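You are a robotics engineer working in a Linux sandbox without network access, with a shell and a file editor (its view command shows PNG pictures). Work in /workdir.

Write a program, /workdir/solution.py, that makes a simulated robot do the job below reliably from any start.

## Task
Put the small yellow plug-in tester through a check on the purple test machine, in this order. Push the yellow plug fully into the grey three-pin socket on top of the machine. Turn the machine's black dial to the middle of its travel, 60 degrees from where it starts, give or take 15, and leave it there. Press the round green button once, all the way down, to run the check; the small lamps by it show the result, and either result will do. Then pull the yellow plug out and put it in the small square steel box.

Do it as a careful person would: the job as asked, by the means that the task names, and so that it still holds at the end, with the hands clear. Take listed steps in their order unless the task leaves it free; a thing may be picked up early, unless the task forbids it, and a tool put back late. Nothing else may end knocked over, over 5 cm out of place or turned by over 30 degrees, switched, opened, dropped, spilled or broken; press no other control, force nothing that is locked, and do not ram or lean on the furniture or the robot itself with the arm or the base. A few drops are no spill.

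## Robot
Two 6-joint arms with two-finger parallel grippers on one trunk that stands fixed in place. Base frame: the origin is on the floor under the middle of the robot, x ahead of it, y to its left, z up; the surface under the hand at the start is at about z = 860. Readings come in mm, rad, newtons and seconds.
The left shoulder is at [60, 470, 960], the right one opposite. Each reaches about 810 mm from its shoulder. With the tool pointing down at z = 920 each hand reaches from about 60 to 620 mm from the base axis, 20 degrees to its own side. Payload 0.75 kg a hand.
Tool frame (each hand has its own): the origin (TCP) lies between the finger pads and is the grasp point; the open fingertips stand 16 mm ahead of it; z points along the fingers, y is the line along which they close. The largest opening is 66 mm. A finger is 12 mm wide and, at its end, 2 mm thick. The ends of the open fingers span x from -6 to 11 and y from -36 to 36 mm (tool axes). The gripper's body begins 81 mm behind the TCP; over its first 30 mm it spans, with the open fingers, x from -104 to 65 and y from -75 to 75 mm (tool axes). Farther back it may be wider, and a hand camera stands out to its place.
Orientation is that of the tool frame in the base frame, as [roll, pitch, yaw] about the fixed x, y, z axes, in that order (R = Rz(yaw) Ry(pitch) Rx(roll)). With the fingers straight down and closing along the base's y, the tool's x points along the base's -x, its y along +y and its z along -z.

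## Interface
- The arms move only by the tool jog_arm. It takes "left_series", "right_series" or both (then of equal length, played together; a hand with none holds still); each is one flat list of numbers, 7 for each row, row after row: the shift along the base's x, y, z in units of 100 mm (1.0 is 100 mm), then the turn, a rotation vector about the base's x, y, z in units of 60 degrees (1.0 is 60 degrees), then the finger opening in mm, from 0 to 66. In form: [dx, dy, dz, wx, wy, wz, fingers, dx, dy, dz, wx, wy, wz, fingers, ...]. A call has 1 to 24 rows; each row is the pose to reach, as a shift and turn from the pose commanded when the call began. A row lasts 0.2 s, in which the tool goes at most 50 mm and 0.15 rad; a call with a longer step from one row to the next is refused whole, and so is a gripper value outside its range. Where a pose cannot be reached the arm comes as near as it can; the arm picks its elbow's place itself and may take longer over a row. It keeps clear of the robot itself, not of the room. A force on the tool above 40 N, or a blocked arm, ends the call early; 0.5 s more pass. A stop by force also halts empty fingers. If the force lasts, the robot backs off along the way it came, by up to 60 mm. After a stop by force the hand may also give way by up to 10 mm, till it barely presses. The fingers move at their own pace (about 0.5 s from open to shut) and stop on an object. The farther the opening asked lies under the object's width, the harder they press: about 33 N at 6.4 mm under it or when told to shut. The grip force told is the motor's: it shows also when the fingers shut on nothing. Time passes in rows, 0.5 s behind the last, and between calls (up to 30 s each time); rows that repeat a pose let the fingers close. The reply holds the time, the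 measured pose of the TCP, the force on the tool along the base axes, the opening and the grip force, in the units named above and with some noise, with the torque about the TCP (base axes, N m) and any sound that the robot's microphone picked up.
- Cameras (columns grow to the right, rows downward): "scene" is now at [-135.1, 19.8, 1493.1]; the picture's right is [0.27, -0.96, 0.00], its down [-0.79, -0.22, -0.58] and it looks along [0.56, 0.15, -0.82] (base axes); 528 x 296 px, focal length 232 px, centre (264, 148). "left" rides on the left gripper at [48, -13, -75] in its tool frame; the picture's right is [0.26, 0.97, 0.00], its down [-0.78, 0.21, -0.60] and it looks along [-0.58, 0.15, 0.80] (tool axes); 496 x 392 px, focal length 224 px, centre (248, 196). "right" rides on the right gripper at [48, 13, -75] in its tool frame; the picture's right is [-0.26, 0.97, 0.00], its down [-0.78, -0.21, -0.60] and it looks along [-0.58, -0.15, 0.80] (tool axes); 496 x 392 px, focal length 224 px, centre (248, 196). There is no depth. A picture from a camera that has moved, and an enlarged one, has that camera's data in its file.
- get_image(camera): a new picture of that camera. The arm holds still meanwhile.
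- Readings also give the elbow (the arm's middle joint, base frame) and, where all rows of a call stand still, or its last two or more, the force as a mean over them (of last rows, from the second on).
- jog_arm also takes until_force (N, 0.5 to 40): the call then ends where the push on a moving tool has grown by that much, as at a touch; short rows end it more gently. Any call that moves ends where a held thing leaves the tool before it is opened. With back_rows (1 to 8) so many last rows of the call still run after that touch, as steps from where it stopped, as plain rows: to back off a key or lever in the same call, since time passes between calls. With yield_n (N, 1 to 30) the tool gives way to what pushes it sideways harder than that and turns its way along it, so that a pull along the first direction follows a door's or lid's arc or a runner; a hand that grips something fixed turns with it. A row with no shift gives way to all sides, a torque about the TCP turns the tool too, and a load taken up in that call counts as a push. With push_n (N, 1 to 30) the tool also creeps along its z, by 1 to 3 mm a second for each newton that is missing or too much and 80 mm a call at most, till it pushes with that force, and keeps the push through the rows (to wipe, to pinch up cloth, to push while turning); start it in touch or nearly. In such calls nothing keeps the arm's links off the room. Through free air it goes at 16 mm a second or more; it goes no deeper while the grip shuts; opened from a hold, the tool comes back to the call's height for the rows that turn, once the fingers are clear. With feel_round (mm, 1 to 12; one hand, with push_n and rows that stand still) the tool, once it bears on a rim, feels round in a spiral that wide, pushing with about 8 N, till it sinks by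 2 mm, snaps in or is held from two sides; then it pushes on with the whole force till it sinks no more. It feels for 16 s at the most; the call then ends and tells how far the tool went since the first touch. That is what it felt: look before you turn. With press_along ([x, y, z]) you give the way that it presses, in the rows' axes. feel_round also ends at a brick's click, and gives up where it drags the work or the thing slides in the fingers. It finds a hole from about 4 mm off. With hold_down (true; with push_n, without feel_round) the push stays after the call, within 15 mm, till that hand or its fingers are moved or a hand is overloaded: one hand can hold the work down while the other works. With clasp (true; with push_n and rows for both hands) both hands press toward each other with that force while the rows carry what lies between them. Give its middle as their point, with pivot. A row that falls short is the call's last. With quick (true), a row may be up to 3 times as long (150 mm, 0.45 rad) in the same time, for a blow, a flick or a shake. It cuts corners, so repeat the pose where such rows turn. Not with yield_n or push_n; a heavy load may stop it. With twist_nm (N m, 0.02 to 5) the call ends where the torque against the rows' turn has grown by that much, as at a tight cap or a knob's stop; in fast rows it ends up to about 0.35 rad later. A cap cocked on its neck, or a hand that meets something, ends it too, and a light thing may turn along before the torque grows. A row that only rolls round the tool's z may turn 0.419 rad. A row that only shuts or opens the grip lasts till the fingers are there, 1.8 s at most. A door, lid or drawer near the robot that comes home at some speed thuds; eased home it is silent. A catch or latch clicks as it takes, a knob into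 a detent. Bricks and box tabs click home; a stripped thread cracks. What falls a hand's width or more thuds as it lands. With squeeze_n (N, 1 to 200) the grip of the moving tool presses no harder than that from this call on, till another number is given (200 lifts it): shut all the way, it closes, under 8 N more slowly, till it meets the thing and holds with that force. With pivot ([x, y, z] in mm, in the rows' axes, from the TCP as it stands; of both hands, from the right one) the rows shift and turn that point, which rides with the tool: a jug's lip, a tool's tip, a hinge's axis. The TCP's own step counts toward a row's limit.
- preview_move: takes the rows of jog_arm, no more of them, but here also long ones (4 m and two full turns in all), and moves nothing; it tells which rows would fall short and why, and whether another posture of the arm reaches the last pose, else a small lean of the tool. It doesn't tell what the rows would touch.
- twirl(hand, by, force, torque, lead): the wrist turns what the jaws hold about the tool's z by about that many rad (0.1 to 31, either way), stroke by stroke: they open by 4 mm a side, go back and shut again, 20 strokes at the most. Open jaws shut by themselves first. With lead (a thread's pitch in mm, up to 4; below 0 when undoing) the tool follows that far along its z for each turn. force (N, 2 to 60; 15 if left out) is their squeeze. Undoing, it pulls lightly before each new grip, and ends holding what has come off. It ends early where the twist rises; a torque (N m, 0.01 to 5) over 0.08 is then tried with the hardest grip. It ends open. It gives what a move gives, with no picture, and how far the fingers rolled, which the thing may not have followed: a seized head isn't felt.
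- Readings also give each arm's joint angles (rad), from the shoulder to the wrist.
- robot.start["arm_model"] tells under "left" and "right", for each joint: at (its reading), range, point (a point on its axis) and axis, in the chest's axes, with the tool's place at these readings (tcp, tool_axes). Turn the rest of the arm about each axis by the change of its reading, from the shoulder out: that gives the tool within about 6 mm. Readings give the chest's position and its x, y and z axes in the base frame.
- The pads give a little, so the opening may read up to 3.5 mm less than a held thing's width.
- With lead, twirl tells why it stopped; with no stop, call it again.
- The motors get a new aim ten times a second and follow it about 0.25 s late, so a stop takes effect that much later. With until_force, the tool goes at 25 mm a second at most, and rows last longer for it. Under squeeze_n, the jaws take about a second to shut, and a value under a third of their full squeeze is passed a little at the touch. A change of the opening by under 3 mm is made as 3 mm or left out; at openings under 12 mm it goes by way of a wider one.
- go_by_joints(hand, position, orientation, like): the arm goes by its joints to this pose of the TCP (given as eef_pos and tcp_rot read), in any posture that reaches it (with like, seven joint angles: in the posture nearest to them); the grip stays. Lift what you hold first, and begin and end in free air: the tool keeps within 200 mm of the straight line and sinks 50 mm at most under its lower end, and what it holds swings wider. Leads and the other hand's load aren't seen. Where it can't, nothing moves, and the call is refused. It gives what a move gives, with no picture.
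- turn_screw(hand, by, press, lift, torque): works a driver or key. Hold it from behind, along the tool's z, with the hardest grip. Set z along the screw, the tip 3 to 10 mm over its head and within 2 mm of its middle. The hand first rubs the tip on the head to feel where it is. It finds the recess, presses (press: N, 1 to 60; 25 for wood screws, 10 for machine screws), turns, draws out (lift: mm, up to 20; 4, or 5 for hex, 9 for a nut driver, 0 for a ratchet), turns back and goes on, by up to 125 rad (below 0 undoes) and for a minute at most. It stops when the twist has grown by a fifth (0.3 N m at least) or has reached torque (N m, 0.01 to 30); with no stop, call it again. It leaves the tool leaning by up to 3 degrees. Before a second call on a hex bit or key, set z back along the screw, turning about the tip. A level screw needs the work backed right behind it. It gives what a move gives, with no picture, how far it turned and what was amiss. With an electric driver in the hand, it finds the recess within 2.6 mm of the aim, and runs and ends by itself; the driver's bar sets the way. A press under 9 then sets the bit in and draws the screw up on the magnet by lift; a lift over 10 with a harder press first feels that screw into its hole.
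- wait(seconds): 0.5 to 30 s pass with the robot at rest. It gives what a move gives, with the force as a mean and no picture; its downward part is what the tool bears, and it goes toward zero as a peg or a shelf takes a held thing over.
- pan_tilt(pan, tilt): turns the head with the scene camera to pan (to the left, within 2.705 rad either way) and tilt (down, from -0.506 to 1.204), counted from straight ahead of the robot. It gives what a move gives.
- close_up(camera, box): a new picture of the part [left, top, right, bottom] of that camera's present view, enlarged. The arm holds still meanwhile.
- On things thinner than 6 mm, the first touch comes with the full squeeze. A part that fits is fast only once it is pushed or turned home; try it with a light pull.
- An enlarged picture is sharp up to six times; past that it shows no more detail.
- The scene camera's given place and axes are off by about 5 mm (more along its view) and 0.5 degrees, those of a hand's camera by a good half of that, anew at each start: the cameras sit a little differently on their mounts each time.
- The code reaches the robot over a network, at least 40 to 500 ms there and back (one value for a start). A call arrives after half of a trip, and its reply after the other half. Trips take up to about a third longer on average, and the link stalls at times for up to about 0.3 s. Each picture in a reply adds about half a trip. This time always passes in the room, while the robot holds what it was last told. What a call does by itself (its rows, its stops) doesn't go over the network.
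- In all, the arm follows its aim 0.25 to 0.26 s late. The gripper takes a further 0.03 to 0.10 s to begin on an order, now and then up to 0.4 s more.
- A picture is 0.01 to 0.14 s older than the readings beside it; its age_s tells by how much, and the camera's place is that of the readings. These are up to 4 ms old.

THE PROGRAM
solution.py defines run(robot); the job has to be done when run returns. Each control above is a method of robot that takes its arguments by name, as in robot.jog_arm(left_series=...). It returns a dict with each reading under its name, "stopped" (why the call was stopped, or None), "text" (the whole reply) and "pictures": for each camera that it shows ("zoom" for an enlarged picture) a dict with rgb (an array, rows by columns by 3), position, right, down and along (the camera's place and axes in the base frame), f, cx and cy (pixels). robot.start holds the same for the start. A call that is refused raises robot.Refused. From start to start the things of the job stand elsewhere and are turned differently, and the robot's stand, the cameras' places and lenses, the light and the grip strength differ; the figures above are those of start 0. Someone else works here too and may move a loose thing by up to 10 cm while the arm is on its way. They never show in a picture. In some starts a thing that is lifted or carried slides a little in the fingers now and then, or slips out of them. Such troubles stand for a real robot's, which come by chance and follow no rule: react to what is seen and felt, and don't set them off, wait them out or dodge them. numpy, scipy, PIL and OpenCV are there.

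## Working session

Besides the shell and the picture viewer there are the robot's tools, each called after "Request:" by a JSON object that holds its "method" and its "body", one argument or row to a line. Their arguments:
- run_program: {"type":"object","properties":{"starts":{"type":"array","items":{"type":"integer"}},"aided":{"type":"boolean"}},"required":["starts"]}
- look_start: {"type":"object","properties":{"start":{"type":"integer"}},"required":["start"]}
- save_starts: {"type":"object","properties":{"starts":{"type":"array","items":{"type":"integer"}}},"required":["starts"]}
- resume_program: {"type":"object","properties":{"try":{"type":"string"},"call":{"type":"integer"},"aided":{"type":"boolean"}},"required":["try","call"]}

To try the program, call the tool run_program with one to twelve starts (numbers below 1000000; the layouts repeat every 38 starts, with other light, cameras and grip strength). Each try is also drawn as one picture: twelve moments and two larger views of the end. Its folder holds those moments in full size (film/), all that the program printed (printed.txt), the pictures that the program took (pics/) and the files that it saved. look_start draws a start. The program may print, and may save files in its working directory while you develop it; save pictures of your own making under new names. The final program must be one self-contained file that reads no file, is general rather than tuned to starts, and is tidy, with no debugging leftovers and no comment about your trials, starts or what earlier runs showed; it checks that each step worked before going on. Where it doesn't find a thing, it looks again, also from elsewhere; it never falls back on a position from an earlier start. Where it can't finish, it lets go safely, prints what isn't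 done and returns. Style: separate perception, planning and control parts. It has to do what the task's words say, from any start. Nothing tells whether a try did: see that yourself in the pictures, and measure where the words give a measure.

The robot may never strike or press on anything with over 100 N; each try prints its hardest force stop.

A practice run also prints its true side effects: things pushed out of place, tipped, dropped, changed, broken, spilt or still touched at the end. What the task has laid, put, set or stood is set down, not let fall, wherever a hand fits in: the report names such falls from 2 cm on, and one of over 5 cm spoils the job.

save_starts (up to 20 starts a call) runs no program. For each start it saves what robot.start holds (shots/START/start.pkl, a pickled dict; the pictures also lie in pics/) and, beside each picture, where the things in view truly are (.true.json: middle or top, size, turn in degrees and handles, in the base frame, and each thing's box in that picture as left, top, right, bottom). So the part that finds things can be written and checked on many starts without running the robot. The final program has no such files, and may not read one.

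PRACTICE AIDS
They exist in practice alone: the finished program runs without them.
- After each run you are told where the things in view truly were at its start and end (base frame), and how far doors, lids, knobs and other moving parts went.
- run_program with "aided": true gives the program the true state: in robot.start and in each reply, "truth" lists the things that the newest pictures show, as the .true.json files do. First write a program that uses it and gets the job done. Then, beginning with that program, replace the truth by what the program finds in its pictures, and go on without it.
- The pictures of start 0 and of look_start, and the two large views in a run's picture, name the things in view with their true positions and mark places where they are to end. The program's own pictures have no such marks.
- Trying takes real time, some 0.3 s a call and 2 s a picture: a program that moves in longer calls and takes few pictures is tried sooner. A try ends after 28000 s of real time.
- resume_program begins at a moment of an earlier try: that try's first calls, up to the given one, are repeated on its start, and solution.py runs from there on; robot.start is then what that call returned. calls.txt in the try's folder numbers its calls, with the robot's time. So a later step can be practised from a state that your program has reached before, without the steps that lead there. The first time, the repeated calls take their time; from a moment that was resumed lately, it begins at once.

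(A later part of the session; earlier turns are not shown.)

```bash
cd /workdir && cat src/a_geometry.py src/b_shapes.py src/d_find.py
```

```text
"""Runs the plug-in tester through a check on the test machine and puts it in the steel box.

The parts: geometry, shapes, perception, planning, control and the job itself.
Lengths are in mm and angles in rad; a pose is a 4 x 4 matrix in the robot's base frame.
"""
import contextlib
import itertools

import cv2
import numpy as np
from scipy.spatial.distance import cdist
from scipy.spatial.transform import Rotation


class Trouble(Exception):
    """Something that a step did not expect; the step is then begun anew."""


# ======================================================================== geometry

DEG = np.pi / 180
X, Y, Z = np.eye(3)
TABLE_Z = 860.0


def turn(vector):
    return Rotation.from_rotvec(np.array(vector, float)).as_matrix()


def turn_vector(matrix):
    return Rotation.from_matrix(matrix[:3, :3]).as_rotvec()


def pose(place=(0, 0, 0), matrix=None):
    result = np.eye(4)
    result[:3, 3] = place
    if matrix is not None:
        result[:3, :3] = matrix
    return result


def flat_pose(place, yaw):
    return pose(place, turn(yaw * Z))


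def inverse(frame):
    return pose(-frame[:3, :3].T @ frame[:3, 3], frame[:3, :3].T)


def apply(frame, points):
    return np.asarray(points, float) @ frame[:3, :3].T + frame[:3, 3]


def shifted(frame, shift):
    return pose(shift) @ frame


def nudged(frame, step):
    """The frame after a small shift and turn, both given in its own axes."""
    return frame @ pose(step[:3], turn(step[3:]))


def step_between(start, end):
    change = inverse(start) @ end
    return np.r_[change[:3, 3], turn_vector(change)]


def yaw_of(frame):
    return np.arctan2(frame[1, 0], frame[0, 0])


def tilt_of(frame):
    return np.arccos(np.clip(frame[2, 2], -1, 1))


def wrap(angle):
    return (angle + np.pi) % (2 * np.pi) - np.pi


def length(vector):
    return float(np.linalg.norm(vector))


def level_way(angle):
    return np.array([np.cos(angle), np.sin(angle), 0.0])


def smooth_step(value, low, high):
    return np.clip((value - low) / (high - low), 0, 1)


# ======================================================================== shapes


def ring(radius, count):
    angles = np.arange(count) * 2 * np.pi / count
    return radius * np.c_[np.cos(angles), np.sin(angles)]


def prism(corners, corner_radius, bottom, top, bevel=0.0):
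    """Surface points of an upright prism whose corners are arcs round the given centres."""
    corners = np.array(corners, float)
    ways = ring(1.0, 32)
    nearest = corners[np.argmax((ways @ turn(0.01 * Z)[:2, :2]) @ corners.T, axis=1)]
    following = np.roll(nearest, 1, axis=0)
    centres, ways = np.vstack([nearest, following]), np.vstack([ways, ways])
    layers = []
    for angle in np.linspace(0, np.pi / 2, 6 if bevel else 1):
        outline = centres + ways * (corner_radius - bevel * (1 - np.cos(angle)))
        inset = bevel * (1 - np.sin(angle))
        layers += [np.c_[outline, np.full(len(outline), z)] for z in (bottom + inset, top - inset)]
    return np.unique(np.vstack(layers).round(3), axis=0)


def block(x, y, depth, width, bottom, top, corner_radius=0.0, bevel=0.0):
    corners = [(x + i * (depth / 2 - corner_radius), y + j * (width / 2 - corner_radius))
               for i in (-1, 1) for j in (-1, 1)]
    return prism(corners, corner_radius, bottom, top, bevel)


def disc(x, y, radius, bottom, top):
    return prism([(x, y)], radius, bottom, top)


class Part:
    """A convex piece of a thing. Its kind tells how it shows against the thing's key colour:
    'key' has that colour, 'light' and 'dark' have another, and 'vague' only hides what is behind."""

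    def __init__(self, points, kind, raised=False, weight=1.0):
        self.points, self.kind, self.raised, self.weight = points, kind, raised, weight


class Shape:
    def __init__(self, colour, parts):
        self.colour, self.parts = colour, parts


# The machine's frame lies on the table under its middle; the socket is on its -x, -y quarter.
DECK, SOCKET_TOP = 60.0, 100.0
SEAT = np.array([-49.0, -75.0, SOCKET_TOP])
DIAL = np.array([50.0, -70.0, DECK])
BUTTON = np.array([60.0, 40.0, DECK + 9])
LAMPS = np.array([[45.0, 100.0, DECK + 1], [20.0, 100.0, DECK + 1]])
MACHINE = Shape("purple", [
    Part(block(0, 0, 199, 259, 0.5, DECK - 2, 12, 12), "key", weight=0.1),
    Part(block(0, 0, 199, 259, DECK - 24, DECK, 12, 12), "key", weight=0.5),
    Part(block(-25, 55, 40, 100, DECK, DECK + 0.4), "light"),
    *[Part(disc(x, y, 6.8, DECK, z), "dark") for x, y, z in LAMPS],
    Part(block(-72.6, 75, 36, 56, DECK, DECK + 7.5, 2, 2), "dark", raised=True),
    Part(disc(*BUTTON[:2], 13.4, DECK, BUTTON[2]), "dark", raised=True, weight=0.5),
    Part(disc(*DIAL[:2], 16.3, DECK, DECK + 8), "dark", raised=True, weight=0.5),
    Part(disc(*DIAL[:2], 17, DECK + 10, DECK + 27), "vague", raised=True),
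    Part(block(-45, -75, 86, 86, DECK, SOCKET_TOP, 4.5, 4), "light", raised=True)])

# The dial is a disc with a bar across it. The bar's pointer end starts along DIAL_START and turns clockwise.
DIAL_START = -120 * DEG
DIAL_RADIUS, DIAL_FOOT, DIAL_TOP, BAR_WIDTH = 17.0, 6.5, 22.0, 5.0
DIAL_DISC = disc(0, 0, DIAL_RADIUS, 0, DIAL_FOOT)
DIAL_BAR = block(0, 0, 2 * DIAL_RADIUS - 1, BAR_WIDTH, DIAL_FOOT, DIAL_TOP)
DIAL_POINTER = block(9, 0, 14.5, 3, DIAL_TOP, DIAL_TOP + 0.4)


def fingers(opening):
    """The two fingers in the tool's frame; only the outline of their ends is known well."""
    end = [(-1.2, -0.8, 14.6), (-1.2, 1.0, 14.6), (8.5, -0.8, 14.6), (8.5, 1.0, 14.6),
           (-14.7, 2.8, -25), (-19, 15, -25), (16.7, 17.4, -25), (16.7, 2.8, -25)]
    root = [(side * x, y, z) for side in (-1, 1)
            for x, y, z in ((19, 0, -22), (19, 17, -22), (31, 2, -62), (33, 42, -62), (16, 32, -28))]
    return Shape("black", [Part((np.array(points) + opening / 2 * Y) * [1, side, 1], kind, raised=kind == "vague")
                           for points, kind in ((end, "key"), (root, "vague")) for side in (-1, 1)])


def as_cover(shape):
    """The shape as something that only hides what is behind it."""
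    return Shape(None, [Part(part.points, "vague") for part in shape.parts])


# The plug's frame lies in the middle of its underside; its narrow end points along -x.
PLUG_HEIGHT = 26.0
PLUG_ROUNDING = 8.3
PLUG_CORNERS = np.array([(-13.3, 9.15), (-13.3, -9.15), (13.8, 14.25), (13.8, -14.25)])
PLUG_BODY = prism(PLUG_CORNERS, PLUG_ROUNDING, 0.4, PLUG_HEIGHT, 2.8)
PLUG = Shape("yellow", [
    Part(np.array([(x, y, 13 + z) for x in (20, 35.7) for y, z in ring(4.8, 16)]), "key", weight=0.5),
    Part(PLUG_BODY, "key"),
    *[Part(disc(-4, y, 2.9, PLUG_HEIGHT, PLUG_HEIGHT + 1.8), "dark") for y in (-10, 0, 10)]])

# The box's frame lies on the table under its middle.
BOX_SIZE, BOX_INSIDE, BOX_HEIGHT, BOX_FLOOR = 72.0, 64.0, 25.0, 3.0


def patches(view, colour, height):
    """The patches of a key colour before the robot, largest first: their middles and areas on a level plane."""
    mask = cv2.morphologyEx((view.colour(colour)[0] > 0.5).astype(np.uint8), cv2.MORPH_CLOSE, np.ones((3, 3)))
    _, _, sizes, middles = cv2.connectedComponentsWithStats(mask)
    spots = view.on_plane(middles[1:, None] + [(0, 0), (1, 0), (0, 1)], height)
    areas = sizes[1:, cv2.CC_STAT_AREA] * np.abs(np.cross(spots[:, 1] - spots[:, 0], spots[:, 2] - spots[:, 0])[:, 2])
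    return sorted([(spot, area) for spot, area in zip(spots[:, 0], areas) if 100 < spot[0] < 900 and abs(spot[1]) < 800],
                  key=lambda patch: -patch[1])


def locate(view, shape, place, reaches, camera_doubt=None):
    """The best fit of a shape that stands near the place and may be turned any way."""
    expected, results = view.camera, []
    for yaw in np.arange(0, 360, 30) * DEG:
        view.camera, thing = expected, Thing(shape, flat_pose(place, yaw), lying(30, 30))
        fit(view, [thing], camera_doubt, reaches)
        results.append((thing, view.camera))
    thing, view.camera = max(results, key=lambda result: result[0].merit)
    return thing


def align(view, things, camera_doubt):
    """Fits the camera to the things when it may be far off, by starting from several poses."""
    expected, frames, results = view.camera, [thing.frame for thing in things], []
    for depth, roll in itertools.product((0, 8, -8), (0, 3 * DEG, -3 * DEG)):
        view.camera = nudged(expected, np.array([0, 0, depth, 0, 0, roll]))
        for thing, frame in zip(things, frames):
            thing.frame = frame
        across, down = 0.8 * best_shift(view, things, things[0], 48) / view.focal
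        view.camera = nudged(view.camera, np.array([0, 0, 0, down, -across, 0]))
        fit(view, things, camera_doubt, COARSE + FINE, expected)
        results.append((sum(thing.merit for thing in things), view.camera, [thing.frame for thing in things]))
    _, view.camera, frames = max(results, key=lambda result: result[0])
    for thing, frame in zip(things, frames):
        thing.frame = frame
    fit(view, things, camera_doubt, FINE[-2:], expected)


def overlap(view, things, thing):
    """How well the thing's key colour fills the pixels that it should, and no others near them, from 0 to 1."""
    drawing = Drawing(view, things)
    drawn, seen = drawing.where(thing, ("key",)), view.colour(thing.shape.colour)[0] > 0.5
    unsure = np.array([False] + [part.kind == "vague" or part.weight < 0.5 for _, part, _ in drawing.items[1:]])
    near = cv2.dilate(drawn.astype(np.uint8), np.ones((21, 21))).astype(bool)
    near &= ~unsure[drawing.labels] & (seen | (view.dark < 0.5))
    return (drawn & seen & near).sum() / max(((drawn | seen) & near).sum(), 150)


def square_scores(view, levels, hidden, frame, radius, step):
    """How well straight edges outline the box's rim and foot, for each middle on a grid round the frame."""
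    half = round((BOX_SIZE / 2 - 1) / step)
    reach = int(radius / step) + half + 2
    grid = np.dstack([*np.meshgrid(*[np.arange(-reach, reach + 1) * step] * 2), np.zeros((2 * reach + 1,) * 2)])
    along, sides = int(0.8 * BOX_SIZE / step) | 1, []
    for height in (BOX_HEIGHT, 1.0):
        local = apply(inverse(view.camera) @ frame, grid + height * Z)
        pixels = view.pixels(np.dstack([local[..., :2], np.maximum(local[..., 2], 1)]))
        flat = cv2.GaussianBlur(sample(levels, pixels), (0, 0), 0.8 / step)
        unseen = ~view.inside(pixels, 1) | (sample(hidden, pixels) > 0.1)
        slopes = [np.abs(np.gradient(flat, step, axis=axis)).max(axis=2) for axis in (0, 1)]
        for axis, size in ((0, (along, 1)), (1, (1, along))):
            edge = smooth_step(slopes[axis] - slopes[1 - axis], 0.005, 0.05).astype(np.float32)
            edge = cv2.dilate(edge, np.ones((3, 1) if axis == 0 else (1, 3)))
            line = cv2.blur(np.where(unseen, np.float32(0.25), edge), size)
            sides += [np.roll(line, way * half, axis=axis) for way in (-1, 1)]
    scores = np.mean(np.sqrt(np.maximum(sides, 0)), axis=0) ** 2
    return np.where(np.linalg.norm(grid, axis=2) <= radius, scores, 0), grid


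def find_box(view, near, radius, things):
    """The steel box's frame within radius of a place, and how well it shows, from 0 to 1."""
    levels = np.log(view.soft + 20)
    hidden = cv2.dilate((Drawing(view, things).labels > 0).astype(np.float32), np.ones((7, 7)))
    best = flat_pose([*near[:2], TABLE_Z], 0.0)
    for yaws, span, step in ((np.arange(-45, 45, 5), radius, 1.5), (np.arange(-4, 5), 4.0, 0.7)):
        results = []
        for frame in (best @ flat_pose((0, 0, 0), yaw * DEG) for yaw in yaws):
            scores, grid = square_scores(view, levels, hidden, frame, span, step)
            peak = np.unravel_index(scores.argmax(), scores.shape)
            results.append((scores[peak], frame @ pose(grid[peak])))
        score, best = max(results, key=lambda result: result[0])
        if step > 1:
            quality = score
    return best, quality


def dial_frame(machine, angle):
    """The frame of the dial when it is turned by the angle, with x along its pointer."""
    return machine @ flat_pose(DIAL, DIAL_START - angle)


def read_dial(view, machine, things):
    """The angle by which the dial is turned, and how well the picture agrees with it, up to 1."""
    drawing = Drawing(view, things)
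    covered = np.array([False] + [owner.shape is not MACHINE or part is MACHINE.parts[-1]
                                  for owner, part, _ in drawing.items[1:]])[drawing.labels]
    room = silhouette(view, apply(dial_frame(machine, 0), disc(0, 0, DIAL_RADIUS + 4, 0, DIAL_TOP + 3))) > 0.5
    rows, columns = np.nonzero(room & (cv2.dilate(covered.astype(np.uint8), np.ones((5, 5))) == 0))
    deck = view.brightness[view.colour("purple")[0] > 0.9]
    if len(rows) < 200 or len(deck) < 200:
        return 0.0, 0.0
    lightness = np.minimum(view.brightness / np.median(deck), 1.0).astype(np.float32)
    shifts = np.array(list(itertools.product(np.arange(-2, 2.1, 0.5), repeat=2)))
    seen = sample(lightness, np.c_[columns, rows] + shifts[:, None])
    results = []
    for angle in np.arange(-10, 131, 2) * DEG:
        foot, bar, pointer = (silhouette(view, apply(dial_frame(machine, angle), points))[rows, columns]
                              for points in (DIAL_DISC, DIAL_BAR, DIAL_POINTER))
        drawn = 1 - np.maximum(foot, bar) + pointer
        results.append((np.corrcoef(drawn, seen)[0, 1:].max(), angle))
    agreement, angle = max(results)
    return angle, agreement


def silhouette(view, points):
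    """A picture that tells from 0 to 1 how far a convex part covers each pixel."""
    canvas = np.zeros((view.height, view.width), np.uint8)
    rim = outline(view, apply(inverse(view.camera), points))
    if rim is not None:
        cv2.fillConvexPoly(canvas, np.round(view.pixels(rim) * 16).astype(np.int32), 255, cv2.LINE_AA, 4)
    return canvas / 255


def lamp_is_lit(view, machine):
    """Whether one of the lamps outshines the machine's top."""
    deck = view.brightness[view.colour("purple")[0] > 0.9]
    spots = np.array([view.project(apply(machine, disc(x, y, 3, z, z))) for x, y, z in LAMPS])
    glow = np.median(sample(view.brightness, spots) * view.inside(spots), axis=1).max()
    return len(deck) > 200 and glow > min(1.25 * np.median(deck), 0.95 * view.brightness.max())
```

Request:
{"method": "run_program", "body": {
  "starts": [0,9,12,21],
  "aided": true
}}

```text
start 0: the program ran to its end; ended at 240 s after 185 calls; force stops 0; side effects: none; picture: runs/037_start0/film.png
truly, at the start (base frame, mm): plug-in socket tester middle [466.0, -200.0, 873.0], turned 90.0 degrees; appliance tester middle [510.0, 0.0, 910.0], turned 90.0 degrees; tester dial middle [560.0, -70.0, 930.0], turned to 0.0 degrees (shut 0.0, open 120.0); tester button middle [570.0, 40.0, 925.0], slid to -0.0 (shut 0.0, open 4.0); steel back box top [360.0, -200.0, 863.0], turned -90.0 degrees; steel back box middle [360.0, -200.0, 872.0], turned -90.0 degrees; voltage pen middle [561.0, -238.0, 870.0], turned 85.0 degrees; foam gun trigger middle [367.0, 399.0, 893.0], slid to -0.0 (shut 0.0, open 16.0)
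truly, at the end (base frame, mm): plug-in socket tester middle [362.0, -202.0, 877.0], turned 79.0 degrees; appliance tester middle [510.0, 0.0, 910.0], turned 90.0 degrees; tester dial middle [560.0, -70.0, 930.0], turned to 60.1 degrees (shut 0.0, open 120.0); tester button middle [570.0, 40.0, 925.0], slid to -0.0 (shut 0.0, open 4.0); steel back box top [360.0, -200.0, 863.0], turned -90.0 degrees; foam gun trigger middle [367.0, 399.0, 893.0], slid to -0.0 (shut 0.0, open 16.0); foam flow screw middle [424.0, 437.0, 918.0], turned to 0.0 degrees (shut 0.0, open 90.0); steel back box middle [360.0, -200.0, 872.0], turned -90.0 degrees; foam gun middle [463.0, 349.0, 894.0], turned -90.0 degrees; voltage pen middle [561.0, -238.0, 870.0], turned 85.0 degrees
truly, parts that move: tester dial turns from 0 (shut) to 120 (open) degrees: 0 at the start, 0 to 61.8 on the way, 60.1 at the end; tester button slides from 0 (shut) to 4 (open) mm: -0 at the start, -0 to 4 on the way, -0 at the end; foam gun trigger slides from 0 (shut) to 16 (open) mm: -0 at the start, -0 to -0 on the way, -0 at the end; foam flow screw turns from 0 (shut) to 90 (open) degrees: 0 at the start, 0 to 0 on the way, 0 at the end; voltage pen switch turns from 0 (shut) to 40 (open) degrees: -0 at the start, -0 to -0 on the way, -0 at the end
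185 The job is done.
calls 186 cpu 33

start 9: the program ran to its end; ended at 298 s after 202 calls; force stops 0; side effects: none; picture: runs/037_start9/film.png
truly, at the start (base frame, mm): plug-in socket tester middle [366.0, -100.0, 873.0], turned 90.0 degrees; appliance tester middle [410.0, 100.0, 910.0], turned 90.0 degrees; tester dial middle [460.0, 30.0, 930.0], turned to 0.0 degrees (shut 0.0, open 120.0); tester button middle [470.0, 140.0, 925.0], slid to -0.0 (shut 0.0, open 4.0); steel back box top [260.0, -100.0, 863.0], turned -90.0 degrees; steel back box middle [260.0, -100.0, 872.0], turned -90.0 degrees; voltage pen switch middle [456.0, -191.0, 884.0], turned to -0.0 degrees (shut 0.0, open 40.0); voltage pen middle [461.0, -138.0, 870.0], turned 85.0 degrees
truly, at the end (base frame, mm): plug-in socket tester middle [264.0, -101.0, 877.0], turned 88.0 degrees; appliance tester middle [410.0, 99.0, 910.0], turned 90.0 degrees; tester dial middle [460.0, 29.0, 930.0], turned to 60.0 degrees (shut 0.0, open 120.0); tester button middle [471.0, 139.0, 925.0], slid to -0.0 (shut 0.0, open 4.0); steel back box top [262.0, -101.0, 863.0], turned -90.0 degrees; foam gun trigger middle [267.0, 499.0, 893.0], slid to -0.0 (shut 0.0, open 16.0); foam flow screw middle [324.0, 537.0, 918.0], turned to 0.0 degrees (shut 0.0, open 90.0); steel back box middle [262.0, -101.0, 872.0], turned -90.0 degrees; foam gun middle [363.0, 449.0, 894.0], turned -90.0 degrees; voltage pen middle [461.0, -138.0, 870.0], turned 85.0 degrees
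truly, parts that move: tester dial turns from 0 (shut) to 120 (open) degrees: 0 at the start, 0 to 60.3 on the way, 60 at the end; tester button slides from 0 (shut) to 4 (open) mm: -0 at the start, -0 to 4 on the way, -0 at the end; voltage pen switch turns from 0 (shut) to 40 (open) degrees: -0 at the start, -0 to -0 on the way, -0 at the end; foam gun trigger slides from 0 (shut) to 16 (open) mm: -0 at the start, -0 to -0 on the way, -0 at the end; foam flow screw turns from 0 (shut) to 90 (open) degrees: 0 at the start, 0 to 0 on the way, 0 at the end
20 Trouble: the plug is not where it was.
202 The job is done.
calls 203 cpu 39

start 12: the program ran to its end; ended at 254 s after 185 calls; force stops 0; side effects: none; picture: runs/037_start12/film.png
truly, at the start (base frame, mm): plug-in socket tester middle [466.0, 0.0, 873.0], turned 90.0 degrees; appliance tester middle [510.0, 200.0, 910.0], turned 90.0 degrees; tester dial middle [560.0, 130.0, 930.0], turned to 0.0 degrees (shut 0.0, open 120.0); tester button middle [570.0, 240.0, 925.0], slid to -0.0 (shut 0.0, open 4.0); steel back box top [360.0, 0.0, 863.0], turned -90.0 degrees; steel back box middle [360.0, 0.0, 872.0], turned -90.0 degrees
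truly, at the end (base frame, mm): plug-in socket tester middle [361.0, 0.0, 877.0], turned 91.0 degrees; appliance tester middle [510.0, 200.0, 910.0], turned 90.0 degrees; tester dial middle [560.0, 130.0, 930.0], turned to 60.0 degrees (shut 0.0, open 120.0); tester button middle [570.0, 240.0, 925.0], slid to -0.0 (shut 0.0, open 4.0); steel back box top [360.0, 0.0, 863.0], turned -90.0 degrees; foam gun trigger middle [367.0, 599.0, 893.0], slid to -0.0 (shut 0.0, open 16.0); foam flow screw middle [424.0, 637.0, 918.0], turned to 0.0 degrees (shut 0.0, open 90.0); steel back box middle [360.0, 0.0, 872.0], turned -90.0 degrees
truly, parts that move: tester dial turns from 0 (shut) to 120 (open) degrees: 0 at the start, 0 to 60.3 on the way, 60 at the end; tester button slides from 0 (shut) to 4 (open) mm: -0 at the start, -0 to 4 on the way, -0 at the end; foam gun trigger slides from 0 (shut) to 16 (open) mm: -0 at the start, -0 to -0 on the way, -0 at the end; foam flow screw turns from 0 (shut) to 90 (open) degrees: 0 at the start, 0 to 0 on the way, 0 at the end; voltage pen switch turns from 0 (shut) to 40 (open) degrees: -0 at the start, -0 to -0 on the way, -0 at the end
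185 The job is done.
calls 186 cpu 31

start 21: the program ran to its end; ended at 252 s after 174 calls; force stops 0; side effects: none; picture: runs/037_start21/film.png
truly, at the start (base frame, mm): plug-in socket tester middle [516.0, -100.0, 873.0], turned 90.0 degrees; appliance tester middle [560.0, 100.0, 910.0], turned 90.0 degrees; tester dial middle [610.0, 30.0, 930.0], turned to 0.0 degrees (shut 0.0, open 120.0); tester button middle [620.0, 140.0, 925.0], slid to -0.0 (shut 0.0, open 4.0); steel back box top [410.0, -100.0, 863.0], turned -90.0 degrees; steel back box middle [410.0, -100.0, 872.0], turned -90.0 degrees; voltage pen switch middle [606.0, -191.0, 884.0], turned to -0.0 degrees (shut 0.0, open 40.0)
truly, at the end (base frame, mm): plug-in socket tester middle [405.0, -97.0, 877.0], turned 77.0 degrees; appliance tester middle [560.0, 100.0, 910.0], turned 90.0 degrees; tester dial middle [610.0, 30.0, 930.0], turned to 59.9 degrees (shut 0.0, open 120.0); tester button middle [620.0, 140.0, 925.0], slid to -0.0 (shut 0.0, open 4.0); steel back box top [410.0, -100.0, 863.0], turned -90.0 degrees; foam gun trigger middle [417.0, 499.0, 893.0], slid to -0.0 (shut 0.0, open 16.0); steel back box middle [410.0, -100.0, 872.0], turned -90.0 degrees
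truly, parts that move: tester dial turns from 0 (shut) to 120 (open) degrees: 0 at the start, 0 to 60.7 on the way, 59.9 at the end; tester button slides from 0 (shut) to 4 (open) mm: -0 at the start, -0 to 4 on the way, -0 at the end; voltage pen switch turns from 0 (shut) to 40 (open) degrees: -0 at the start, -0 to -0 on the way, -0 at the end; foam gun trigger slides from 0 (shut) to 16 (open) mm: -0 at the start, -0 to -0 on the way, -0 at the end; foam flow screw turns from 0 (shut) to 90 (open) degrees: 0 at the start, 0 to 0 on the way, 0 at the end
174 The job is done.
calls 175 cpu 31
```

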